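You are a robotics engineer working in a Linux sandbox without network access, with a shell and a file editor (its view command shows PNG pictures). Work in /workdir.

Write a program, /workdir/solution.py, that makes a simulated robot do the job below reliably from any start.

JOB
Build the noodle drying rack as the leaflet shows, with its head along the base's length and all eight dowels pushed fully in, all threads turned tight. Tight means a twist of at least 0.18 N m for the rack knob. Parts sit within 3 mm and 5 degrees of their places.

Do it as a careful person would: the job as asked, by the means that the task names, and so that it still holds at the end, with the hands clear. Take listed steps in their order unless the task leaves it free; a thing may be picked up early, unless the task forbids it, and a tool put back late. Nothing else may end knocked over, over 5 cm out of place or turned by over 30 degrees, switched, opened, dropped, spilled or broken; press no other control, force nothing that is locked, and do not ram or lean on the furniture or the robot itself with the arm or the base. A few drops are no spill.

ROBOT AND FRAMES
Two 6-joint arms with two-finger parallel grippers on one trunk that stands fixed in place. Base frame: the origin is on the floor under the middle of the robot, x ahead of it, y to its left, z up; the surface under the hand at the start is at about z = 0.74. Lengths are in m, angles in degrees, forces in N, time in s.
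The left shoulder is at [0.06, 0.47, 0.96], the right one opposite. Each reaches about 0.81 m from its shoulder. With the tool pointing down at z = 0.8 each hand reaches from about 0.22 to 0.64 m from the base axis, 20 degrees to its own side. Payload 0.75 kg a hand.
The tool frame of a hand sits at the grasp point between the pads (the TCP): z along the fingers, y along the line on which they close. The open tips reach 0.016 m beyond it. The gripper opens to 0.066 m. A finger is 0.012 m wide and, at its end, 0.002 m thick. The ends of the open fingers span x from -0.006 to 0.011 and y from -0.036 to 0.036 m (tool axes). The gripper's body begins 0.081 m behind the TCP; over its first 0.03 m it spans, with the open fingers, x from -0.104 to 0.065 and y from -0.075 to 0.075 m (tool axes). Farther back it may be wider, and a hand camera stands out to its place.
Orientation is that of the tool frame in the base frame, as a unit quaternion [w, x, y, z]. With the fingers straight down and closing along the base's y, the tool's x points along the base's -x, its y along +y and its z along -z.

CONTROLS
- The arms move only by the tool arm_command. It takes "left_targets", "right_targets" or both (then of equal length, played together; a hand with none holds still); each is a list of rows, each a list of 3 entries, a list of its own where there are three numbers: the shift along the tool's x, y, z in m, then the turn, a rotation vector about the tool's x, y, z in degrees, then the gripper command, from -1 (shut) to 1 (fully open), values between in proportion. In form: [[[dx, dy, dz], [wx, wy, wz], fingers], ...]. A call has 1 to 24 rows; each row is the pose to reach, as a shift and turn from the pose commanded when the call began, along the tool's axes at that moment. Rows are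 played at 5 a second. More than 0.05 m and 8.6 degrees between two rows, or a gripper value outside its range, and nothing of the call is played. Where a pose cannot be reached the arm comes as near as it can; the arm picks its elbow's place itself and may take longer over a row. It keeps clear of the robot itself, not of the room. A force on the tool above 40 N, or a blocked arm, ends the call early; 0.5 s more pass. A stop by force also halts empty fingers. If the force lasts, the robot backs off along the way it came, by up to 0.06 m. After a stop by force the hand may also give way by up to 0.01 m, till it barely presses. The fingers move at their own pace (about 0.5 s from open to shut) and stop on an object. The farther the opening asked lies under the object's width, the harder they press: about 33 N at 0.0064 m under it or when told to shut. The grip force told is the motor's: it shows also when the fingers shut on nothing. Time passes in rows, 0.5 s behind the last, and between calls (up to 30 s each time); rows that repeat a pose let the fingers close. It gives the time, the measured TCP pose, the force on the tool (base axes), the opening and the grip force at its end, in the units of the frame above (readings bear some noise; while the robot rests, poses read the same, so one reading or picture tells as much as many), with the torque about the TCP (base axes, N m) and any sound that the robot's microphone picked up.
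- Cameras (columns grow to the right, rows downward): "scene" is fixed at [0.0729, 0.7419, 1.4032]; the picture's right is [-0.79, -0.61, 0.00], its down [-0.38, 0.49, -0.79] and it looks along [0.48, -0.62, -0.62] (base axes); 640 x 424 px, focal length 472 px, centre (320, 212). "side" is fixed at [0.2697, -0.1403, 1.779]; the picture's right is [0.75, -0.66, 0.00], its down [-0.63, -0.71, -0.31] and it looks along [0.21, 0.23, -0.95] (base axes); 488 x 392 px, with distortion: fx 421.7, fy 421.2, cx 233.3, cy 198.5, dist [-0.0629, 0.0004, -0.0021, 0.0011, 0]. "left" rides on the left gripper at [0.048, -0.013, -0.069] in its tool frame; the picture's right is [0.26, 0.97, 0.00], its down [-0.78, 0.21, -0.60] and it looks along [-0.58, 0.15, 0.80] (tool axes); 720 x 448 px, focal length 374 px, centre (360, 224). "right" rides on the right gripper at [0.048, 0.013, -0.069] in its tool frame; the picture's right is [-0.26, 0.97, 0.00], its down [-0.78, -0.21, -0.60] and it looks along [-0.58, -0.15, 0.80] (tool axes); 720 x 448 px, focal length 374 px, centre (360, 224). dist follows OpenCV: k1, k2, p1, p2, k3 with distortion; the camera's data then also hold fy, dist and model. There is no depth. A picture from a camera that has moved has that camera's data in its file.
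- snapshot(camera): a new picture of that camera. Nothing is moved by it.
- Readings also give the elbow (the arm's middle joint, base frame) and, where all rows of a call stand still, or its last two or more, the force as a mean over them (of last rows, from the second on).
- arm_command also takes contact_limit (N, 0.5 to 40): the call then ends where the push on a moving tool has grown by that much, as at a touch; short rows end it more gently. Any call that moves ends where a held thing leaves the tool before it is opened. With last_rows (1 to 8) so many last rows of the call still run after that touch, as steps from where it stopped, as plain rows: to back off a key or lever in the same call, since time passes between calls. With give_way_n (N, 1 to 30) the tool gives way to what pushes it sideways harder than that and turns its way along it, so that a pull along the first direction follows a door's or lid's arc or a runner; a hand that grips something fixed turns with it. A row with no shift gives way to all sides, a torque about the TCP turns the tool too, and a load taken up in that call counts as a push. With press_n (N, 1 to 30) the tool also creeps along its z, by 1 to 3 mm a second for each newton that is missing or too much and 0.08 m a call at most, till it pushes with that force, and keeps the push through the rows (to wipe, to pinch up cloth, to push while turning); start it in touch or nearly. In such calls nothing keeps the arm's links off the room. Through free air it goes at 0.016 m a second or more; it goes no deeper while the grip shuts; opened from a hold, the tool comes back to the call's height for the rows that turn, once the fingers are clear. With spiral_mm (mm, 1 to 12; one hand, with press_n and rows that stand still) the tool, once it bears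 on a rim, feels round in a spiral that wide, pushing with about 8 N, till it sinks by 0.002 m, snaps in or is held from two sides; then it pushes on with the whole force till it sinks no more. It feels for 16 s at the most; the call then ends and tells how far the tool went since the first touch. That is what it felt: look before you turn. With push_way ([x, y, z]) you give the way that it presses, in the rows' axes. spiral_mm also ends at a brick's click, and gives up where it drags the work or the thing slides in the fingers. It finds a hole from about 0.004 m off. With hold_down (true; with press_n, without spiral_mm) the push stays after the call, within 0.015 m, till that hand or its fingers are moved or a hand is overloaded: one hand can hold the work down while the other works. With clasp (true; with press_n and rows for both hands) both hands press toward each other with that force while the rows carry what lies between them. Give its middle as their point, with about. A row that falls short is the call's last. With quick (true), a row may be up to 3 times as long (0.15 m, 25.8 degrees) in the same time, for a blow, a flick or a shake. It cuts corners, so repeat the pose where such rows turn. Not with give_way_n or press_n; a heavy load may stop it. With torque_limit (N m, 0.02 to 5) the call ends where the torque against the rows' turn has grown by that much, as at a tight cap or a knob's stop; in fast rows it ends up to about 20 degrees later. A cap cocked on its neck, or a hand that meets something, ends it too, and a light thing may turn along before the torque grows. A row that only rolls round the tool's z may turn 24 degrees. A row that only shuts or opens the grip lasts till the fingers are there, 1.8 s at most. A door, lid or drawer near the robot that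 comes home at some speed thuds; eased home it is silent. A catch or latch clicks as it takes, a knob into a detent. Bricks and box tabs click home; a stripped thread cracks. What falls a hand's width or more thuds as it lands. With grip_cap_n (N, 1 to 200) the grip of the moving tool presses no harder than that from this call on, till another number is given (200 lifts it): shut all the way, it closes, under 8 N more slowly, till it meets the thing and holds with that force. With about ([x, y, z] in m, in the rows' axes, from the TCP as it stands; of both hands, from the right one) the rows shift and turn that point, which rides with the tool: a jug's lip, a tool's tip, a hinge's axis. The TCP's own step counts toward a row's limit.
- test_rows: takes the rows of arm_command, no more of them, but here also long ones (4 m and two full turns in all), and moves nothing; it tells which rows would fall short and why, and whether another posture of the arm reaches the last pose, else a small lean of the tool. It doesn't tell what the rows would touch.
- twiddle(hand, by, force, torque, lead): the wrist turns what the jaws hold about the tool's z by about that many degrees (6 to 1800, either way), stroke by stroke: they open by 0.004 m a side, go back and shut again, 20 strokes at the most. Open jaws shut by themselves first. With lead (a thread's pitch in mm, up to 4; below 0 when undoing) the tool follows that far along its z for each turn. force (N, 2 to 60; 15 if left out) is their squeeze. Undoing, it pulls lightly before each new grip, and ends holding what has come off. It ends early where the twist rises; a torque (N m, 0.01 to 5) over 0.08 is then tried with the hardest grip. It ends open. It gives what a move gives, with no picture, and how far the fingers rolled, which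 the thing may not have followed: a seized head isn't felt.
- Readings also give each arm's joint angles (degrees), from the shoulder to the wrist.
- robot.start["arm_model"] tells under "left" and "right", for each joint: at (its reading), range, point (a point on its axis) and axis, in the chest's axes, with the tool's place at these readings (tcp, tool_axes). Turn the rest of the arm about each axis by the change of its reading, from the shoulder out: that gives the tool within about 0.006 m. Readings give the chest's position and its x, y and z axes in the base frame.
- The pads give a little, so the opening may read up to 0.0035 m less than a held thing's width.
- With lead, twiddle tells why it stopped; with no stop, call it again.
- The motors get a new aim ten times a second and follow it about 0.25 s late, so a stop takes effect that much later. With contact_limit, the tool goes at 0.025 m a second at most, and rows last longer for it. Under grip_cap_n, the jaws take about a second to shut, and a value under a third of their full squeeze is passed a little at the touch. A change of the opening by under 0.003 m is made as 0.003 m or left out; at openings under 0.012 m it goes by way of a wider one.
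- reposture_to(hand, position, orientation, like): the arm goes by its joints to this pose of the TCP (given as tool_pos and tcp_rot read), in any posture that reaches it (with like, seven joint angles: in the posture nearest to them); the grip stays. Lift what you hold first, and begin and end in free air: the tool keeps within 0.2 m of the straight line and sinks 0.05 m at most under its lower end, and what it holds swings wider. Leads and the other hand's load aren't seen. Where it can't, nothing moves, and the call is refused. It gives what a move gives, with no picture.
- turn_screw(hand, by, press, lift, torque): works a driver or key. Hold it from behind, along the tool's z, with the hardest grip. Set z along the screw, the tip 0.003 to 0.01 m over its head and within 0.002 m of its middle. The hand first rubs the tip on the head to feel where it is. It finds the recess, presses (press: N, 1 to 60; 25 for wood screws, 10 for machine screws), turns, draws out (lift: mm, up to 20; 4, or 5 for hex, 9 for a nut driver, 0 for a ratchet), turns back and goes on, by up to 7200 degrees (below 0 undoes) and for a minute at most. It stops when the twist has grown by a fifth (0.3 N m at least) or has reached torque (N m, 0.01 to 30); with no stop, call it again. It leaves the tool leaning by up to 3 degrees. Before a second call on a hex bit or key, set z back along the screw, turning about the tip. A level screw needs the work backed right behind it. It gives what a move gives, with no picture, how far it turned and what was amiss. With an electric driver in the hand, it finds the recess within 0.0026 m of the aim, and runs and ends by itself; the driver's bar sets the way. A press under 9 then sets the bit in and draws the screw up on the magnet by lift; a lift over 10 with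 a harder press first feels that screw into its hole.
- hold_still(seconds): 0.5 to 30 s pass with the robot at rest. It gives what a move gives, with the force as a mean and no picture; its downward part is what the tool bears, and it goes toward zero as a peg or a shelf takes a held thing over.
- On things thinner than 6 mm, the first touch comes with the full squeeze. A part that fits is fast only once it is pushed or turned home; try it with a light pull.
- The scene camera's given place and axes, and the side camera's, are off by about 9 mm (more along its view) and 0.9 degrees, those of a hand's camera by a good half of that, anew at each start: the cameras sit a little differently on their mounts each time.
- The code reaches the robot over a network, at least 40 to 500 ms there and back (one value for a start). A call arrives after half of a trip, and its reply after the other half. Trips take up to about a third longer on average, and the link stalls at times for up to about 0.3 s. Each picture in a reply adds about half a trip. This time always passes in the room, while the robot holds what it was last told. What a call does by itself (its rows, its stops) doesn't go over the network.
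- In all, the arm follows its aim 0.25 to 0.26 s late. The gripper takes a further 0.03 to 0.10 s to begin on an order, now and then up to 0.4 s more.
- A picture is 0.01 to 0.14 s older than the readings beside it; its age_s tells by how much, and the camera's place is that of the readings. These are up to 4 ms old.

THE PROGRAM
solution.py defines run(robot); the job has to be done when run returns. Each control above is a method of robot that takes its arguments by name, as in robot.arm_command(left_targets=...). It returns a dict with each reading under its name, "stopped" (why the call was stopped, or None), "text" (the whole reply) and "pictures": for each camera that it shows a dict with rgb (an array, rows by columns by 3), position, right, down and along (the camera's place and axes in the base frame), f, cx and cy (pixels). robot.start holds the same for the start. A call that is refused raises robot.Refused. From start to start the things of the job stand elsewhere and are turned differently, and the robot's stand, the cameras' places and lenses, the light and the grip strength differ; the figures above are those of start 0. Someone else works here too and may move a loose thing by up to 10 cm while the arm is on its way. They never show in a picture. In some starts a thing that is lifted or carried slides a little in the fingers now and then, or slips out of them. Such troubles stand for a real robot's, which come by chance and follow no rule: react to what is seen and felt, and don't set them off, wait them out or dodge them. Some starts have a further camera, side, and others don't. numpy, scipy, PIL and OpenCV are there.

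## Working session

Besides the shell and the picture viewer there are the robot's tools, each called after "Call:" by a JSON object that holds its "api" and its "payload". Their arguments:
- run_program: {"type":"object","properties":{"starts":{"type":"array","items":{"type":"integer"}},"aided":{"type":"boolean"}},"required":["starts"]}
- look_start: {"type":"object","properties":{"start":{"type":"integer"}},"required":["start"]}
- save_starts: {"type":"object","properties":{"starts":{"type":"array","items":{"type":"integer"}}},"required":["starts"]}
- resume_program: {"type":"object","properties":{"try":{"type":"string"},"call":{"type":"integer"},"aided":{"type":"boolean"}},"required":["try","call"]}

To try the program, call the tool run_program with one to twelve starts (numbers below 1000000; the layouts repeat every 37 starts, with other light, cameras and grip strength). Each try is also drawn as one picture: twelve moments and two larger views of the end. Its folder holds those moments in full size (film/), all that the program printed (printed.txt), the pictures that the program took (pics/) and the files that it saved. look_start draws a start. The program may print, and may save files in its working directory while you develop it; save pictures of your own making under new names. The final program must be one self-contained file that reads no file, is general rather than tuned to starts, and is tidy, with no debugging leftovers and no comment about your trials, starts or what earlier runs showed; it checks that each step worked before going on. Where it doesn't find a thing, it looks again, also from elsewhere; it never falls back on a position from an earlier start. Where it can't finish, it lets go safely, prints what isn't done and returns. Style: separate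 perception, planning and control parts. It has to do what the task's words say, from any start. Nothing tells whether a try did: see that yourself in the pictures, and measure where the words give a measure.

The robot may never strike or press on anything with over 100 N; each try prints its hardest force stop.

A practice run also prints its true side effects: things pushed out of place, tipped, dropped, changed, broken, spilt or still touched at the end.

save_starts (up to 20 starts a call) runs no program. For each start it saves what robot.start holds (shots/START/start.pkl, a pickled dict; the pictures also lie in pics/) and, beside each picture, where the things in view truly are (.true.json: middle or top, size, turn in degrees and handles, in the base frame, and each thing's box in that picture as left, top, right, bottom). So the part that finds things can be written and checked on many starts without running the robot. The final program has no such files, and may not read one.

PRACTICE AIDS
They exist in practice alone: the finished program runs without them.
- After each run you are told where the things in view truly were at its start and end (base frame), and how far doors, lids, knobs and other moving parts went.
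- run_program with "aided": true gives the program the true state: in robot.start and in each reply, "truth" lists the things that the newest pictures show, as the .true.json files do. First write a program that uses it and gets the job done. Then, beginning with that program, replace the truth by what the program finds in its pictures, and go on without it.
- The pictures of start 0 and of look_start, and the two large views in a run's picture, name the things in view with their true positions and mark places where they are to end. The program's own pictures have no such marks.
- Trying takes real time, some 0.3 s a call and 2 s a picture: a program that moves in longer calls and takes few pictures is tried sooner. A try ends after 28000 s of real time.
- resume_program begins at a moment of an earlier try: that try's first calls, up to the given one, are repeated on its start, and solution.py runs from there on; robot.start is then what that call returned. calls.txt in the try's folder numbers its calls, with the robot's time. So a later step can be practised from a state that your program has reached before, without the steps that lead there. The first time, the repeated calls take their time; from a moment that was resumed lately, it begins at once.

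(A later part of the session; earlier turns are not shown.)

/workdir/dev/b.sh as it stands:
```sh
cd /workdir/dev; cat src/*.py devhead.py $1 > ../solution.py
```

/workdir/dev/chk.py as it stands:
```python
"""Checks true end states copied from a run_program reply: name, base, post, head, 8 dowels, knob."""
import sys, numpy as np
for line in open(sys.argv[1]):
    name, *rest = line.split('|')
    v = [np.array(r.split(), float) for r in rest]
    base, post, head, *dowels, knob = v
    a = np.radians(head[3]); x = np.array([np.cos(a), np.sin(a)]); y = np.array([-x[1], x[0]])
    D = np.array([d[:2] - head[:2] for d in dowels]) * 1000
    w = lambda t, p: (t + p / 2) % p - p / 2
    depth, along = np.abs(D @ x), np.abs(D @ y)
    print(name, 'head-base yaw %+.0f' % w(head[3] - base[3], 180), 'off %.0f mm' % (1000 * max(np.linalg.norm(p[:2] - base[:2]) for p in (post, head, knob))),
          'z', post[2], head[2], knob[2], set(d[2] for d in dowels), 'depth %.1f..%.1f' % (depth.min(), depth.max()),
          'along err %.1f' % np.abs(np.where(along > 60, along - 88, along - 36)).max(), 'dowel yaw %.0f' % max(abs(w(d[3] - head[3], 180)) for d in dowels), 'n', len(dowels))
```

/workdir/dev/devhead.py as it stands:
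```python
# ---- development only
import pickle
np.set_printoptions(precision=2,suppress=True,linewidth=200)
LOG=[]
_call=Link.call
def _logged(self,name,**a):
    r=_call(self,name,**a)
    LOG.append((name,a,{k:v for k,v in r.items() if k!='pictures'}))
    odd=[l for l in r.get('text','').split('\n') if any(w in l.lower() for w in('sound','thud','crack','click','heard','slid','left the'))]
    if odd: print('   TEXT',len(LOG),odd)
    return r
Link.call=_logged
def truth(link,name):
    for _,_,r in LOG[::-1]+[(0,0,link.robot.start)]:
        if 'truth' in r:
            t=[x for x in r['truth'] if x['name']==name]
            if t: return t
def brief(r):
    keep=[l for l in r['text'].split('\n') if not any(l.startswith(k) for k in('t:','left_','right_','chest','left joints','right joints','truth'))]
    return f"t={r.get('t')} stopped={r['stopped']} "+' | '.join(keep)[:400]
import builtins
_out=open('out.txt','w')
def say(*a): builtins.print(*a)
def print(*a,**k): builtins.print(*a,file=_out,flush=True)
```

Call:
{"api": "run_program", "payload": {"starts": [124,161,88,89,90,91,92,93,94,95,96,97], "aided": false}}

```text
start 124: the program ran to its end; ended at 1435 s after 654 calls; force stops 0; side effects: none; picture: runs/052_start124/film.png
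truly, at the start (base frame, m): rack base middle [0.442, -0.042, 0.757], turned -177.0 degrees; rack post middle [0.298, 0.216, 0.755], turned 96.0 degrees; rack head middle [0.318, -0.368, 0.755], turned 172.0 degrees; dowel middle [0.396, 0.337, 0.764], turned -108.0 degrees; dowel middle [0.432, 0.326, 0.764], turned -108.0 degrees; dowel middle [0.469, 0.314, 0.764], turned -108.0 degrees; dowel middle [0.505, 0.302, 0.764], turned -108.0 degrees; dowel middle [0.449, -0.314, 0.764], turned -85.0 degrees; dowel middle [0.489, -0.311, 0.764], turned -85.0 degrees; dowel middle [0.527, -0.307, 0.764], turned -85.0 degrees; dowel middle [0.564, -0.304, 0.764], turned -85.0 degrees; rack knob middle [0.587, 0.009, 0.753], turned 81.0 degrees; dowel rest middle [0.45, 0.32, 0.751], turned -108.0 degrees; leaflet middle [0.777, 0.12, 0.873], turned -95.0 degrees
truly, at the end (base frame, m): rack base middle [0.373, -0.11, 0.757], turned 116.0 degrees; rack post middle [0.374, -0.109, 0.865], turned -153.0 degrees; rack head middle [0.374, -0.11, 0.955], turned 116.0 degrees; dowel middle [0.415, 0.004, 0.953], turned -63.0 degrees; dowel middle [0.367, -0.02, 0.953], turned -62.0 degrees; dowel middle [0.303, -0.052, 0.953], turned -62.0 degrees; dowel middle [0.259, -0.073, 0.953], turned -65.0 degrees; dowel middle [0.332, -0.223, 0.953], turned -64.0 degrees; dowel middle [0.378, -0.2, 0.953], turned -64.0 degrees; dowel middle [0.489, -0.145, 0.953], turned -64.0 degrees; dowel middle [0.442, -0.169, 0.953], turned -64.0 degrees; rack knob middle [0.374, -0.109, 0.983], turned 84.0 degrees; dowel rest middle [0.451, 0.319, 0.751], turned -108.0 degrees
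The rack is built.

start 161: the program ran to its end; ended at 1723 s after 737 calls; force stops 0; side effects: none; picture: runs/052_start161/film.png
truly, at the start (base frame, m): rack base middle [0.442, -0.042, 0.757], turned -177.0 degrees; rack post middle [0.298, 0.216, 0.755], turned 96.0 degrees; rack head middle [0.318, -0.368, 0.755], turned 172.0 degrees; dowel middle [0.396, 0.337, 0.764], turned -108.0 degrees; dowel middle [0.432, 0.326, 0.764], turned -108.0 degrees; dowel middle [0.469, 0.314, 0.764], turned -108.0 degrees; dowel middle [0.505, 0.302, 0.764], turned -108.0 degrees; dowel middle [0.449, -0.314, 0.764], turned -85.0 degrees; dowel middle [0.489, -0.311, 0.764], turned -85.0 degrees; dowel middle [0.527, -0.307, 0.764], turned -85.0 degrees; dowel middle [0.564, -0.304, 0.764], turned -85.0 degrees; rack knob middle [0.587, 0.009, 0.753], turned 81.0 degrees; dowel rest middle [0.507, -0.309, 0.751], turned -85.0 degrees; dowel rest middle [0.45, 0.32, 0.751], turned -108.0 degrees
truly, at the end (base frame, m): rack base middle [0.389, -0.106, 0.757], turned 122.0 degrees; rack post middle [0.389, -0.106, 0.865], turned -148.0 degrees; rack head middle [0.389, -0.106, 0.955], turned 121.0 degrees; dowel middle [0.42, 0.01, 0.953], turned -58.0 degrees; dowel middle [0.375, -0.017, 0.953], turned -57.0 degrees; dowel middle [0.272, -0.08, 0.953], turned -60.0 degrees; dowel middle [0.314, -0.054, 0.953], turned -58.0 degrees; dowel middle [0.508, -0.131, 0.953], turned -58.0 degrees; dowel middle [0.463, -0.159, 0.953], turned -59.0 degrees; dowel middle [0.4, -0.197, 0.953], turned -60.0 degrees; dowel middle [0.357, -0.223, 0.953], turned -59.0 degrees; rack knob middle [0.389, -0.106, 0.983], turned 55.0 degrees; dowel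 rest middle [0.449, 0.32, 0.751], turned -108.0 degrees
dowel 2 into the right side: the head is not where it was
dowel 2 into the right side: the head is not where it was
The rack is built.

start 88: the program ran to its end; ended at 1621 s after 692 calls; force stops 0; side effects: none; picture: runs/052_start88/film.png
truly, at the start (base frame, m): rack base middle [0.484, 0.012, 0.757], turned -69.0 degrees; rack post middle [0.351, 0.256, 0.755], turned 86.0 degrees; rack head middle [0.419, -0.287, 0.755], turned -179.0 degrees; dowel middle [0.467, 0.345, 0.764], turned -96.0 degrees; dowel middle [0.505, 0.34, 0.764], turned -96.0 degrees; dowel middle [0.542, 0.336, 0.764], turned -96.0 degrees; dowel middle [0.58, 0.332, 0.764], turned -96.0 degrees; dowel middle [0.549, -0.259, 0.764], turned -95.0 degrees; dowel middle [0.589, -0.262, 0.764], turned -95.0 degrees; dowel middle [0.626, -0.266, 0.764], turned -95.0 degrees; dowel middle [0.664, -0.27, 0.764], turned -95.0 degrees; rack knob middle [0.576, 0.167, 0.753], turned -94.0 degrees; dowel rest middle [0.523, 0.338, 0.751], turned -96.0 degrees
truly, at the end (base frame, m): rack base middle [0.386, -0.063, 0.757], turned -82.0 degrees; rack post middle [0.386, -0.063, 0.865], turned -81.0 degrees; rack head middle [0.386, -0.063, 0.955], turned 98.0 degrees; dowel middle [0.461, 0.032, 0.953], turned -82.0 degrees; dowel middle [0.408, 0.025, 0.953], turned -80.0 degrees; dowel middle [0.338, 0.014, 0.953], turned -81.0 degrees; dowel middle [0.287, 0.007, 0.953], turned -82.0 degrees; dowel middle [0.433, -0.14, 0.953], turned -82.0 degrees; dowel middle [0.362, -0.15, 0.953], turned -81.0 degrees; dowel middle [0.311, -0.158, 0.953], turned -81.0 degrees; dowel middle [0.484, -0.132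, 0.953], turned -82.0 degrees; rack knob middle [0.386, -0.063, 0.983], turned -90.0 degrees; dowel rest middle [0.523, 0.338, 0.751], turned -96.0 degrees
the post into the base: the post did not go in
dowel 4 into the left side: the dowel did not go into its hole
The rack is built.

start 89: the program ran to its end; ended at 1523 s after 723 calls; force stops 0; side effects: none; picture: runs/052_start89/film.png
truly, at the start (base frame, m): rack base middle [0.575, 0.033, 0.757], turned 40.0 degrees; rack post middle [0.392, 0.314, 0.755], turned 78.0 degrees; rack head middle [0.415, -0.247, 0.755], turned -11.0 degrees; dowel middle [0.559, 0.332, 0.764], turned -73.0 degrees; dowel middle [0.596, 0.344, 0.764], turned -73.0 degrees; dowel middle [0.632, 0.355, 0.764], turned -73.0 degrees; dowel middle [0.668, 0.367, 0.764], turned -73.0 degrees; dowel middle [0.561, -0.244, 0.764], turned -120.0 degrees; dowel middle [0.595, -0.263, 0.764], turned -120.0 degrees; dowel middle [0.628, -0.282, 0.764], turned -120.0 degrees; dowel middle [0.661, -0.301, 0.764], turned -120.0 degrees; rack knob middle [0.4, 0.137, 0.753], turned 20.0 degrees; dowel rest middle [0.613, 0.349, 0.751], turned -73.0 degrees; dowel rest middle [0.611, -0.273, 0.751], turned -120.0 degrees
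truly, at the end (base frame, m): rack base middle [0.437, -0.106, 0.757], turned 96.0 degrees; rack post middle [0.437, -0.106, 0.865], turned 7.0 degrees; rack head middle [0.437, -0.106, 0.955], turned 96.0 degrees; dowel middle [0.34, -0.033, 0.953], turned -83.0 degrees; dowel middle [0.392, -0.027, 0.953], turned -83.0 degrees; dowel middle [0.462, -0.019, 0.953], turned -82.0 degrees; dowel middle [0.517, -0.013, 0.953], turned -85.0 degrees; dowel middle [0.359, -0.198, 0.953], turned -84.0 degrees; dowel middle [0.411, -0.192, 0.953], turned -83.0 degrees; dowel middle [0.483, -0.184, 0.953], turned -83.0 degrees; dowel middle [0.533, -0.179, 0.953], turned -84.0 degrees; rack knob middle [0.437, -0.106, 0.983], turned -72.0 degrees
the post into the base: the post seems to have been moved
dowel 1 into the left side: the dowel did not go into its hole
The rack is built.

start 90: the program ran to its end; ended at 1441 s after 629 calls; force stops 0; side effects: none; picture: runs/052_start90/film.png
truly, at the start (base frame, m): rack base middle [0.468, -0.063, 0.757], turned -38.0 degrees; rack post middle [0.322, 0.243, 0.755], turned 86.0 degrees; rack head middle [0.387, -0.331, 0.755], turned -159.0 degrees; dowel middle [0.56, 0.235, 0.764], turned -68.0 degrees; dowel middle [0.595, 0.25, 0.764], turned -68.0 degrees; dowel middle [0.63, 0.264, 0.764], turned -68.0 degrees; dowel middle [0.665, 0.278, 0.764], turned -68.0 degrees; dowel middle [0.522, -0.354, 0.764], turned -88.0 degrees; dowel middle [0.562, -0.353, 0.764], turned -88.0 degrees; dowel middle [0.6, -0.352, 0.764], turned -88.0 degrees; dowel middle [0.638, -0.351, 0.764], turned -88.0 degrees; rack knob middle [0.395, 0.114, 0.753], turned -120.0 degrees; dowel rest middle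 [0.612, 0.256, 0.751], turned -68.0 degrees
truly, at the end (base frame, m): rack base middle [0.406, -0.082, 0.757], turned -69.0 degrees; rack post middle [0.406, -0.082, 0.865], turned -69.0 degrees; rack head middle [0.406, -0.082, 0.955], turned 111.0 degrees; dowel middle [0.296, -0.035, 0.953], turned -71.0 degrees; dowel middle [0.344, -0.017, 0.953], turned -71.0 degrees; dowel middle [0.411, 0.009, 0.953], turned -70.0 degrees; dowel middle [0.461, 0.028, 0.953], turned -71.0 degrees; dowel middle [0.354, -0.191, 0.953], turned -69.0 degrees; dowel middle [0.403, -0.172, 0.953], turned -68.0 degrees; dowel middle [0.469, -0.147, 0.953], turned -69.0 degrees; dowel middle [0.516, -0.129, 0.953], turned -70.0 degrees; rack knob middle [0.406, -0.082, 0.983], turned -84.0 degrees
The rack is built.

start 91: the program ran to its end; ended at 1454 s after 690 calls; force stops 0; side effects: none; picture: runs/052_start91/film.png
truly, at the start (base frame, m): rack base middle [0.49, -0.05, 0.757], turned 6.0 degrees; rack post middle [0.357, 0.215, 0.755], turned 96.0 degrees; rack head middle [0.348, -0.332, 0.755], turned -9.0 degrees; dowel middle [0.446, 0.155, 0.764], turned -60.0 degrees; dowel middle [0.479, 0.174, 0.764], turned -60.0 degrees; dowel middle [0.512, 0.194, 0.764], turned -60.0 degrees; dowel middle [0.545, 0.213, 0.764], turned -60.0 degrees; dowel middle [0.46, -0.375, 0.764], turned -58.0 degrees; dowel middle [0.494, -0.354, 0.764], turned -58.0 degrees; dowel middle [0.526, -0.334, 0.764], turned -58.0 degrees; dowel middle [0.558, -0.314, 0.764], turned -58.0 degrees; rack knob middle [0.328, -0.162, 0.753], turned 27.0 degrees; dowel rest middle [0.509, -0.344, 0.751], turned -58.0 degrees; dowel rest middle [0.495, 0.183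, 0.751], turned -60.0 degrees; leaflet middle [0.794, -0.212, 0.873], turned -109.0 degrees
truly, at the end (base frame, m): rack base middle [0.346, -0.049, 0.757], turned 72.0 degrees; rack post middle [0.346, -0.049, 0.865], turned -17.0 degrees; rack head middle [0.346, -0.049, 0.955], turned -108.0 degrees; dowel middle [0.454, 0.004, 0.953], turned -106.0 degrees; dowel middle [0.405, 0.02, 0.953], turned -107.0 degrees; dowel middle [0.336, 0.042, 0.953], turned -107.0 degrees; dowel middle [0.289, 0.057, 0.953], turned -109.0 degrees; dowel middle [0.286, -0.117, 0.953], turned 72.0 degrees; dowel middle [0.237, -0.101, 0.953], turned 72.0 degrees; dowel middle [0.404, -0.154, 0.953], turned 72.0 degrees; dowel middle [0.355, -0.139, 0.953], turned 72.0 degrees; rack knob middle [0.346, -0.049, 0.983], turned 88.0 degrees; dowel rest middle [0.506, -0.346, 0.751], turned -58.0 degrees
the base within reach: a move was stopped: stopped in row 8 (right hand): the held thing left the tool; the commanded pose is now the measured one
the knob onto the stud: the knob did not go in
The rack is built.

start 92: the program ran to its end; ended at 1516 s after 686 calls; force stops 0; side effects: none; picture: runs/052_start92/film.png
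truly, at the start (base frame, m): rack base middle [0.516, -0.042, 0.757], turned -25.0 degrees; rack post middle [0.316, 0.199, 0.755], turned 93.0 degrees; rack head middle [0.33, -0.293, 0.755], turned -179.0 degrees; dowel middle [0.49, 0.227, 0.764], turned -102.0 degrees; dowel middle [0.528, 0.219, 0.764], turned -102.0 degrees; dowel middle [0.565, 0.211, 0.764], turned -102.0 degrees; dowel middle [0.602, 0.204, 0.764], turned -102.0 degrees; dowel middle [0.449, -0.327, 0.764], turned -97.0 degrees; dowel middle [0.488, -0.331, 0.764], turned -97.0 degrees; dowel middle [0.526, -0.336, 0.764], turned -97.0 degrees; dowel middle [0.564, -0.34, 0.764], turned -97.0 degrees; rack knob middle [0.341, 0.023, 0.753], turned -77.0 degrees; dowel rest middle [0.506, -0.334, 0.751], turned -97.0 degrees; dowel rest middle [0.545, 0.215, 0.751], turned -102.0 degrees
truly, at the end (base frame, m): rack base middle [0.375, -0.113, 0.757], turned -65.0 degrees; rack post middle [0.375, -0.113, 0.865], turned -64.0 degrees; rack head middle [0.375, -0.113, 0.955], turned 116.0 degrees; dowel middle [0.37, -0.023, 0.953], turned -64.0 degrees; dowel middle [0.307, -0.053, 0.953], turned -64.0 degrees; dowel middle [0.26, -0.076, 0.953], turned -65.0 degrees; dowel middle [0.42, 0.001, 0.953], turned -66.0 degrees; dowel middle [0.331, -0.226, 0.953], turned -64.0 degrees; dowel middle [0.49, -0.15, 0.953], turned -65.0 degrees; dowel middle [0.378, -0.203, 0.953], turned -64.0 degrees; dowel middle [0.443, -0.172, 0.953], turned -64.0 degrees; rack knob middle [0.375, -0.113, 0.983], turned 112.0 degrees
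the knob onto the stud: the knob did not go in
The rack is built.

start 93: the program ran to its end; ended at 1564 s after 762 calls; force stops 0; side effects: none; picture: runs/052_start93/film.png
truly, at the start (base frame, m): rack base middle [0.496, 0.057, 0.757], turned 62.0 degrees; rack post middle [0.302, 0.274, 0.755], turned 88.0 degrees; rack head middle [0.341, -0.247, 0.755], turned -13.0 degrees; dowel middle [0.554, 0.287, 0.764], turned -73.0 degrees; dowel middle [0.591, 0.299, 0.764], turned -73.0 degrees; dowel middle [0.627, 0.31, 0.764], turned -73.0 degrees; dowel middle [0.663, 0.321, 0.764], turned -73.0 degrees; dowel middle [0.446, -0.331, 0.764], turned -67.0 degrees; dowel middle [0.483, -0.316, 0.764], turned -67.0 degrees; dowel middle [0.518, -0.301, 0.764], turned -67.0 degrees; dowel middle [0.553, -0.286, 0.764], turned -67.0 degrees; rack knob middle [0.538, -0.117, 0.753], turned 63.0 degrees; dowel rest middle [0.5, -0.309, 0.751], turned -67.0 degrees; dowel rest middle [0.608, 0.304, 0.751], turned -73.0 degrees
truly, at the end (base frame, m): rack base middle [0.351, -0.069, 0.757], turned 94.0 degrees; rack post middle [0.351, -0.069, 0.865], turned 4.0 degrees; rack head middle [0.351, -0.069, 0.955], turned -87.0 degrees; dowel middle [0.31, 0.012, 0.953], turned -87.0 degrees; dowel middle [0.26, 0.009, 0.953], turned -88.0 degrees; dowel middle [0.384, 0.016, 0.953], turned -88.0 degrees; dowel middle [0.433, 0.019, 0.953], turned -86.0 degrees; dowel middle [0.392, -0.15, 0.953], turned 93.0 degrees; dowel middle [0.443, -0.147, 0.953], turned -87.0 degrees; dowel middle [0.27, -0.157, 0.953], turned 95.0 degrees; dowel middle [0.321, -0.154, 0.953], turned 94.0 degrees; rack knob middle [0.351, -0.069, 0.983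], turned 130.0 degrees
the head onto the post: the post seems to have been moved
dowel 4 into the right side: the dowel did not go into its hole
The rack is built.

start 94: the program ran to its end; ended at 1448 s after 677 calls; force stops 0; side effects: none; picture: runs/052_start94/film.png
truly, at the start (base frame, m): rack base middle [0.539, -0.058, 0.757], turned 89.0 degrees; rack post middle [0.332, 0.211, 0.755], turned 96.0 degrees; rack head middle [0.36, -0.08, 0.755], turned 179.0 degrees; dowel middle [0.482, 0.208, 0.764], turned -82.0 degrees; dowel middle [0.52, 0.213, 0.764], turned -82.0 degrees; dowel middle [0.557, 0.218, 0.764], turned -82.0 degrees; dowel middle [0.595, 0.223, 0.764], turned -82.0 degrees; dowel middle [0.523, -0.366, 0.764], turned -63.0 degrees; dowel middle [0.558, -0.348, 0.764], turned -63.0 degrees; dowel middle [0.592, -0.331, 0.764], turned -63.0 degrees; dowel middle [0.626, -0.314, 0.764], turned -63.0 degrees; rack knob middle [0.434, -0.26, 0.753], turned -18.0 degrees; dowel rest middle [0.538, 0.215, 0.751], turned -82.0 degrees
truly, at the end (base frame, m): rack base middle [0.37, -0.089, 0.757], turned 111.0 degrees; rack post middle [0.37, -0.089, 0.865], turned -69.0 degrees; rack head middle [0.37, -0.089, 0.955], turned -69.0 degrees; dowel middle [0.421, 0.02, 0.953], turned -68.0 degrees; dowel middle [0.373, 0.001, 0.953], turned -68.0 degrees; dowel middle [0.259, -0.042, 0.953], turned -70.0 degrees; dowel middle [0.307, -0.024, 0.953], turned -70.0 degrees; dowel middle [0.32, -0.197, 0.953], turned 113.0 degrees; dowel middle [0.366, -0.179, 0.953], turned 111.0 degrees; dowel middle [0.433, -0.154, 0.953], turned 110.0 degrees; dowel middle [0.481, -0.135, 0.953], turned 110.0 degrees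; rack knob middle [0.37, -0.089, 0.983], turned -177.0 degrees
The rack is built.

start 95: the program ran to its end; ended at 1567 s after 702 calls; force stops 0; side effects: none; picture: runs/052_start95/film.png
truly, at the start (base frame, m): rack base middle [0.495, 0.031, 0.757], turned 178.0 degrees; rack post middle [0.351, 0.243, 0.755], turned 91.0 degrees; rack head middle [0.361, -0.3, 0.755], turned 19.0 degrees; dowel middle [0.496, 0.266, 0.764], turned -83.0 degrees; dowel middle [0.534, 0.27, 0.764], turned -83.0 degrees; dowel middle [0.572, 0.275, 0.764], turned -83.0 degrees; dowel middle [0.609, 0.28, 0.764], turned -83.0 degrees; dowel middle [0.568, -0.297, 0.764], turned -89.0 degrees; dowel middle [0.608, -0.296, 0.764], turned -89.0 degrees; dowel middle [0.646, -0.295, 0.764], turned -89.0 degrees; dowel middle [0.684, -0.294, 0.764], turned -89.0 degrees; rack knob middle [0.35, -0.043, 0.753], turned -94.0 degrees; dowel rest middle [0.552, 0.272, 0.751], turned -83.0 degrees
truly, at the end (base frame, m): rack base middle [0.41, -0.111, 0.757], turned 109.0 degrees; rack post middle [0.41, -0.111, 0.865], turned -71.0 degrees; rack head middle [0.41, -0.112, 0.955], turned 109.0 degrees; dowel middle [0.301, -0.06, 0.953], turned -72.0 degrees; dowel middle [0.417, -0.021, 0.953], turned -71.0 degrees; dowel middle [0.35, -0.044, 0.953], turned -71.0 degrees; dowel middle [0.468, -0.004, 0.953], turned -72.0 degrees; dowel middle [0.354, -0.218, 0.953], turned -71.0 degrees; dowel middle [0.473, -0.178, 0.953], turned -70.0 degrees; dowel middle [0.519, -0.163, 0.953], turned -73.0 degrees; dowel middle [0.403, -0.202, 0.953], turned -71.0 degrees; rack knob middle [0.41, -0.111, 0.983], turned 34.0 degrees
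the base within reach: a move was stopped: stopped in row 7 (right hand): the held thing left the tool; the commanded pose is now the measured one
the head onto the post: a move was stopped: stopped in row 6 (right hand): the held thing left the tool; the commanded pose is now the measured one
dowel 2 into the left side: the dowel did not go into its hole
dowel 4 into the left side: the dowel did not go into its hole
The rack is built.

start 96: the program ran to its end; ended at 1473 s after 637 calls; force stops 0; side effects: none; picture: runs/052_start96/film.png
truly, at the start (base frame, m): rack base middle [0.428, -0.075, 0.757], turned 129.0 degrees; rack post middle [0.295, 0.235, 0.755], turned 96.0 degrees; rack head middle [0.322, -0.349, 0.755], turned 8.0 degrees; dowel middle [0.543, 0.268, 0.764], turned -114.0 degrees; dowel middle [0.577, 0.252, 0.764], turned -114.0 degrees; dowel middle [0.612, 0.237, 0.764], turned -114.0 degrees; dowel middle [0.647, 0.221, 0.764], turned -114.0 degrees; dowel middle [0.426, -0.359, 0.764], turned -107.0 degrees; dowel middle [0.463, -0.371, 0.764], turned -107.0 degrees; dowel middle [0.5, -0.382, 0.764], turned -107.0 degrees; dowel middle [0.536, -0.393, 0.764], turned -107.0 degrees; rack knob middle [0.37, 0.262, 0.753], turned 168.0 degrees; dowel rest middle [0.594, 0.245, 0.751], turned -114.0 degrees; dowel rest middle [0.481, -0.376, 0.751], turned -107.0 degrees
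truly, at the end (base frame, m): rack base middle [0.368, -0.095, 0.757], turned 115.0 degrees; rack post middle [0.368, -0.095, 0.865], turned -65.0 degrees; rack head middle [0.368, -0.095, 0.955], turned -66.0 degrees; dowel middle [0.302, -0.034, 0.953], turned -66.0 degrees; dowel middle [0.368, -0.004, 0.953], turned 113.0 degrees; dowel middle [0.414, 0.016, 0.953], turned -66.0 degrees; dowel middle [0.254, -0.055, 0.953], turned 114.0 degrees; dowel middle [0.482, -0.135, 0.953], turned -66.0 degrees; dowel middle [0.369, -0.186, 0.953], turned -66.0 degrees; dowel middle [0.435, -0.156, 0.953], turned -65.0 degrees; dowel middle [0.321, -0.207, 0.953], turned -66.0 degrees; rack knob middle [0.368, -0.095, 0.983], turned -173.0 degrees; dowel rest middle [0.483, -0.377, 0.751], turned -107.0 degrees
dowel 1 into the left side: the dowel did not go into its hole
The rack is built.

start 97: the program ran to its end; ended at 1451 s after 653 calls; force stops 0; side effects: none; picture: runs/052_start97/film.png
truly, at the start (base frame, m): rack base middle [0.535, 0.04, 0.757], turned -14.0 degrees; rack post middle [0.329, 0.269, 0.755], turned 78.0 degrees; rack head middle [0.296, -0.265, 0.755], turned 7.0 degrees; dowel middle [0.469, 0.292, 0.764], turned -99.0 degrees; dowel middle [0.506, 0.286, 0.764], turned -99.0 degrees; dowel middle [0.544, 0.28, 0.764], turned -99.0 degrees; dowel middle [0.581, 0.274, 0.764], turned -99.0 degrees; dowel middle [0.475, -0.199, 0.764], turned -90.0 degrees; dowel middle [0.514, -0.199, 0.764], turned -90.0 degrees; dowel middle [0.552, -0.199, 0.764], turned -90.0 degrees; dowel middle [0.59, -0.198, 0.764], turned -90.0 degrees; rack knob middle [0.372, 0.095, 0.753], turned 120.0 degrees; dowel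 rest middle [0.524, 0.283, 0.751], turned -99.0 degrees; dowel rest middle [0.532, -0.199, 0.751], turned -90.0 degrees
truly, at the end (base frame, m): rack base middle [0.344, -0.035, 0.757], turned -91.0 degrees; rack post middle [0.344, -0.035, 0.865], turned -91.0 degrees; rack head middle [0.343, -0.035, 0.955], turned -90.0 degrees; dowel middle [0.434, 0.048, 0.953], turned -92.0 degrees; dowel middle [0.309, 0.048, 0.953], turned -91.0 degrees; dowel middle [0.38, 0.048, 0.953], turned -90.0 degrees; dowel middle [0.256, 0.049, 0.953], turned -90.0 degrees; dowel middle [0.255, -0.117, 0.953], turned -91.0 degrees; dowel middle [0.308, -0.118, 0.953], turned -89.0 degrees; dowel middle [0.377, -0.118, 0.953], turned -92.0 degrees; dowel middle [0.429, -0.119, 0.953], turned -92.0 degrees; rack knob middle [0.344, -0.035, 0.983], turned 77.0 degrees
the base within reach: a move was stopped: stopped in row 8 (left hand): the held thing left the tool; the commanded pose is now the measured one
the knob onto the stud: the knob seems to have been moved
The rack is built.
```

```bash
cd /workdir/dev; cat > end052.txt <<'EOF'
124|.373 -.11 .757 116|.374 -.109 .865 0|.374 -.11 .955 116|.415 .004 .953 -63|.367 -.02 .953 -62|.303 -.052 .953 -62|.259 -.073 .953 -65|.332 -.223 .953 -64|.378 -.2 .953 -64|.489 -.145 .953 -64|.442 -.169 .953 -64|.374 -.109 .983 0
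161|.389 -.106 .757 122|.389 -.106 .865 0|.389 -.106 .955 121|.42 .01 .953 -58|.375 -.017 .953 -57|.272 -.08 .953 -60|.314 -.054 .953 -58|.508 -.131 .953 -58|.463 -.159 .953 -59|.4 -.197 .953 -60|.357 -.223 .953 -59|.389 -.106 .983 0
88|.386 -.063 .757 -82|.386 -.063 .865 0|.386 -.063 .955 98|.461 .032 .953 -82|.408 .025 .953 -80|.338 .014 .953 -81|.287 .007 .953 -82|.433 -.14 .953 -82|.362 -.15 .953 -81|.311 -.158 .953 -81|.484 -.132 .953 -82|.386 -.063 .983 0
89|.437 -.106 .757 96|.437 -.106 .865 0|.437 -.106 .955 96|.34 -.033 .953 -83|.392 -.027 .953 -83|.462 -.019 .953 -82|.517 -.013 .953 -85|.359 -.198 .953 -84|.411 -.192 .953 -83|.483 -.184 .953 -83|.533 -.179 .953 -84|.437 -.106 .983 0
90|.406 -.082 .757 -69|.406 -.082 .865 0|.406 -.082 .955 111|.296 -.035 .953 -71|.344 -.017 .953 -71|.411 .009 .953 -70|.461 .028 .953 -71|.354 -.191 .953 -69|.403 -.172 .953 -68|.469 -.147 .953 -69|.516 -.129 .953 -70|.406 -.082 .983 0
91|.346 -.049 .757 72|.346 -.049 .865 0|.346 -.049 .955 -108|.454 .004 .953 -106|.405 .02 .953 -107|.336 .042 .953 -107|.289 .057 .953 -109|.286 -.117 .953 72|.237 -.101 .953 72|.404 -.154 .953 72|.355 -.139 .953 72|.346 -.049 .983 0
92|.375 -.113 .757 -65|.375 -.113 .865 0|.375 -.113 .955 116|.37 -.023 .953 -64|.307 -.053 .953 -64|.26 -.076 .953 -65|.42 .001 .953 -66|.331 -.226 .953 -64|.49 -.15 .953 -65|.378 -.203 .953 -64|.443 -.172 .953 -64|.375 -.113 .983 0
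93|.351 -.069 .757 94|.351 -.069 .865 0|.351 -.069 .955 -87|.31 .012 .953 -87|.26 .009 .953 -88|.384 .016 .953 -88|.433 .019 .953 -86|.392 -.15 .953 93|.443 -.147 .953 -87|.27 -.157 .953 95|.321 -.154 .953 94|.351 -.069 .983 0
94|.37 -.089 .757 111|.37 -.089 .865 0|.37 -.089 .955 -69|.421 .02 .953 -68|.373 .001 .953 -68|.259 -.042 .953 -70|.307 -.024 .953 -70|.32 -.197 .953 113|.366 -.179 .953 111|.433 -.154 .953 110|.481 -.135 .953 110|.37 -.089 .983 0
95|.41 -.111 .757 109|.41 -.111 .865 0|.41 -.112 .955 109|.301 -.06 .953 -72|.417 -.021 .953 -71|.35 -.044 .953 -71|.468 -.004 .953 -72|.354 -.218 .953 -71|.473 -.178 .953 -70|.519 -.163 .953 -73|.403 -.202 .953 -71|.41 -.111 .983 0
96|.368 -.095 .757 115|.368 -.095 .865 0|.368 -.095 .955 -66|.302 -.034 .953 -66|.368 -.004 .953 113|.414 .016 .953 -66|.254 -.055 .953 114|.482 -.135 .953 -66|.369 -.186 .953 -66|.435 -.156 .953 -65|.321 -.207 .953 -66|.368 -.095 .983 0
97|.344 -.035 .757 -91|.344 -.035 .865 0|.343 -.035 .955 -90|.434 .048 .953 -92|.309 .048 .953 -91|.38 .048 .953 -90|.256 .049 .953 -90|.255 -.117 .953 -91|.308 -.118 .953 -89|.377 -.118 .953 -92|.429 -.119 .953 -92|.344 -.035 .983 0
EOF
python chk.py end052.txt; grep -h "left the tool" ../runs/04[5-9]_*/out.txt | cut -c1-170 | sort | uniq -c | sort -rn | head -20; grep -l "left the tool" ../runs/04[5-9]_*/out.txt
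```

```text
124 head-base yaw +0 off 1 mm z 0.865 0.955 0.983 {np.float64(0.953)} depth 81.9..84.5 along err 2.8 dowel yaw 2 n 8
161 head-base yaw -1 off 0 mm z 0.865 0.955 0.983 {np.float64(0.953)} depth 82.5..83.8 along err 2.2 dowel yaw 2 n 8
88 head-base yaw +0 off 0 mm z 0.865 0.955 0.983 {np.float64(0.953)} depth 82.0..84.1 along err 2.0 dowel yaw 2 n 8
89 head-base yaw +0 off 0 mm z 0.865 0.955 0.983 {np.float64(0.953)} depth 82.4..84.1 along err 2.0 dowel yaw 2 n 8
90 head-base yaw +0 off 0 mm z 0.865 0.955 0.983 {np.float64(0.953)} depth 82.9..83.3 along err 2.8 dowel yaw 2 n 8
91 head-base yaw +0 off 0 mm z 0.865 0.955 0.983 {np.float64(0.953)} depth 81.9..83.9 along err 1.7 dowel yaw 2 n 8
92 head-base yaw +1 off 0 mm z 0.865 0.955 0.983 {np.float64(0.953)} depth 82.2..83.7 along err 2.4 dowel yaw 2 n 8
93 head-base yaw -1 off 0 mm z 0.865 0.955 0.983 {np.float64(0.953)} depth 82.7..83.6 along err 2.5 dowel yaw 2 n 8
94 head-base yaw +0 off 0 mm z 0.865 0.955 0.983 {np.float64(0.953)} depth 82.6..83.7 along err 2.6 dowel yaw 2 n 8
95 head-base yaw +0 off 1 mm z 0.865 0.955 0.983 {np.float64(0.953)} depth 82.0..84.7 along err 2.1 dowel yaw 2 n 8
96 head-base yaw -1 off 0 mm z 0.865 0.955 0.983 {np.float64(0.953)} depth 82.6..83.5 along err 1.0 dowel yaw 1 n 8
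97 head-base yaw +1 off 1 mm z 0.865 0.955 0.983 {np.float64(0.953)} depth 82.0..84.0 along err 3.0 dowel yaw 2 n 8
      1 the post into the base: a move was stopped: stopped in row 7 (left hand): the held thing left the tool; the commanded pose is now the measured one
      1 the head onto the post: a move was stopped: stopped in row 7 (right hand): the held thing left the tool; the commanded pose is now the measured one
      1    [64] STOP a move was stopped: stopped in row 7 (left hand): the held thing left the tool; the commanded pose is now the measured one
      1    [181] STOP a move was stopped: stopped in row 7 (right hand): the held thing left the tool; the commanded pose is now the measured one
      1    [141] STOP a move was stopped: stopped in row 6 (right hand): the held thing left the tool; the commanded pose is now the measured one
      1    [126] STOP a move was stopped: stopped in row 6 (right hand): the held thing left the tool; the commanded pose is now the measured one
      1    [101] STOP a move was stopped: stopped in row 10 (left hand): the held thing left the tool; the commanded pose is now the measured one
      1    TEXT 63 ['stopped in row 7 (left hand): the held thing left the tool; the commanded pose is now the measured one']
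      1    TEXT 180 ['stopped in row 7 (right hand): the held thing left the tool; the commanded pose is now the measured one']
      1    TEXT 140 ['stopped in row 6 (right hand): the held thing left the tool; the commanded pose is now the measured one']
      1    TEXT 125 ['stopped in row 6 (right hand): the held thing left the tool; the commanded pose is now the measured one']
      1    TEXT 100 ['stopped in row 10 (left hand): the held thing left the tool; the commanded pose is now the measured one']
../runs/045_start0/out.txt
../runs/048_start60/out.txt
../runs/049_start67/out.txt
../runs/049_start70/out.txt
../runs/049_start73/out.txt
```

View /workdir/runs/052_start95/film.png

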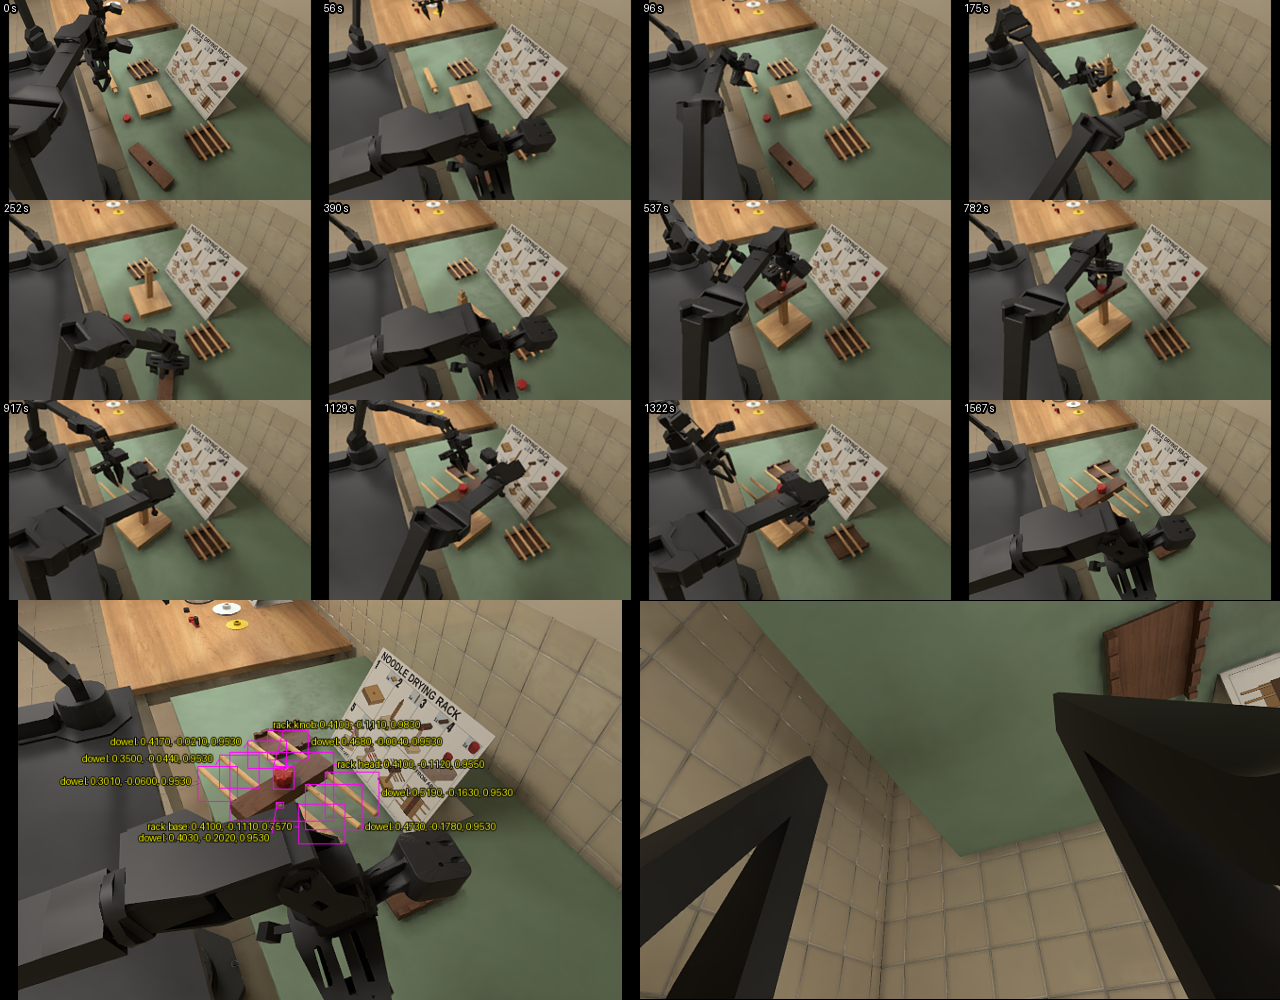

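```bash
cd /workdir/dev; for s in 70 73; do grep -B3 -A6 "STOP.*left the" ../runs/049_start$s/out.txt | cut -c1-200; echo; done; sh b.sh e3.py
```

```text
== 3 the base within reach call 86 t=241.6 real 261
   [90] measure post 60/65x4/7 d=[ 0.  -0.6 -0.5] 0.1deg base 58/60x32/32 d=[-0.3  0.  -0.4] 0.3deg relerr [-0.6  0.7  0.1]
   TEXT 100 ['stopped in row 10 (left hand): the held thing left the tool; the commanded pose is now the measured one']
   [101] STOP a move was stopped: stopped in row 10 (left hand): the held thing left the tool; the commanded pose is now the measured one
   [106] jump [ 24.   8. 128. -20.  -8.   7.] [ 20.   2. 124. -19.   5.   7.] off [ 0.3  2.1  0.7 -1.3  0.1  1.4] 1.4
   [115] measure base 81/227x29/101 d=[0.2 0.6 1.1] 0.6deg post 35/85x6/6 d=[0.5 2.5 2.1] 2.9deg relerr [-0.3  1.1  1. ]
the base within reach: the base is not where it was
   [121] find_missing: still {} [('base', 0.414, 0.05, 0.757, 37), ('post', 0.414, 0.05, 0.865, 37)]
   [123] jump [ 28.   1. 141.  37.   6. -95.] [ 35.   7. 138.  24.  -9. -64.] off [-0.3 -0.1  0.8 -0.2  0.5  0.1] 1.4
   [125] measure post 65/66x7/7 d=[0.4 0.8 1. ] 0.1deg base 60/60x31/31 d=[0.5 1.  0. ] 0.1deg relerr [ 0.1  0.2 -1. ]

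   [115] jump [ 36.  11. 113.  35.   7. -19.] [ 42.  16. 113.  43.  -7. -24.] off [-0.3  0.1  0.1 -0.6  0.7  0.5] 1.3
   [117] measure post 62/64x5/7 d=[-0.4 -0.6 -0. ] 0.1deg base 46/46x26/26 d=[-0.4 -0.7 -0.4] 0.3deg relerr [ 0.  -0.1 -0.3]
   TEXT 125 ['stopped in row 6 (right hand): the held thing left the tool; the commanded pose is now the measured one']
   [126] STOP a move was stopped: stopped in row 6 (right hand): the held thing left the tool; the commanded pose is now the measured one
   [131] jump [ 26.  11. 123. -29.  -7.  13.] [ 21.   4. 120. -25.   9.  12.] off [-0.   2.   0.8  2.6 -0.6 -3. ] 1.3
   [136] measure base 266/284x111/119 d=[-3.5 -0.7  3.2] 1.0deg post 141/155x10/14 d=[-3.4 -1.9  2.7] 1.6deg relerr [ 1.2 -0.3 -0.6]
   [112-136] slide base right [ 0.35 -0.06] turn 64 want -5 -> [ 0.42 -0.03] -47
   [138] jump [ 63.  27. 107.   7.   8.  -8.] [ 61.  24. 113.  11.  -5.  -8.] off [ 0.2  2.3 -0.2  1.3  0.8 -1.3] 1.2
   [140] measure post 63/65x5/7 d=[1.5 0.6 1.1] 0.2deg base 49/49x26/26 d=[-0.  -0.1 -0.1] 0.1deg relerr [-1.5 -0.8 -1.2]
   drag end [1.19 0.36 0.52] [('rack base', [0.349, -0.052, 0.757], 79.0, 0), ('rack post', [0.347, -0.053, 0.866], -11.0, 2)]
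```

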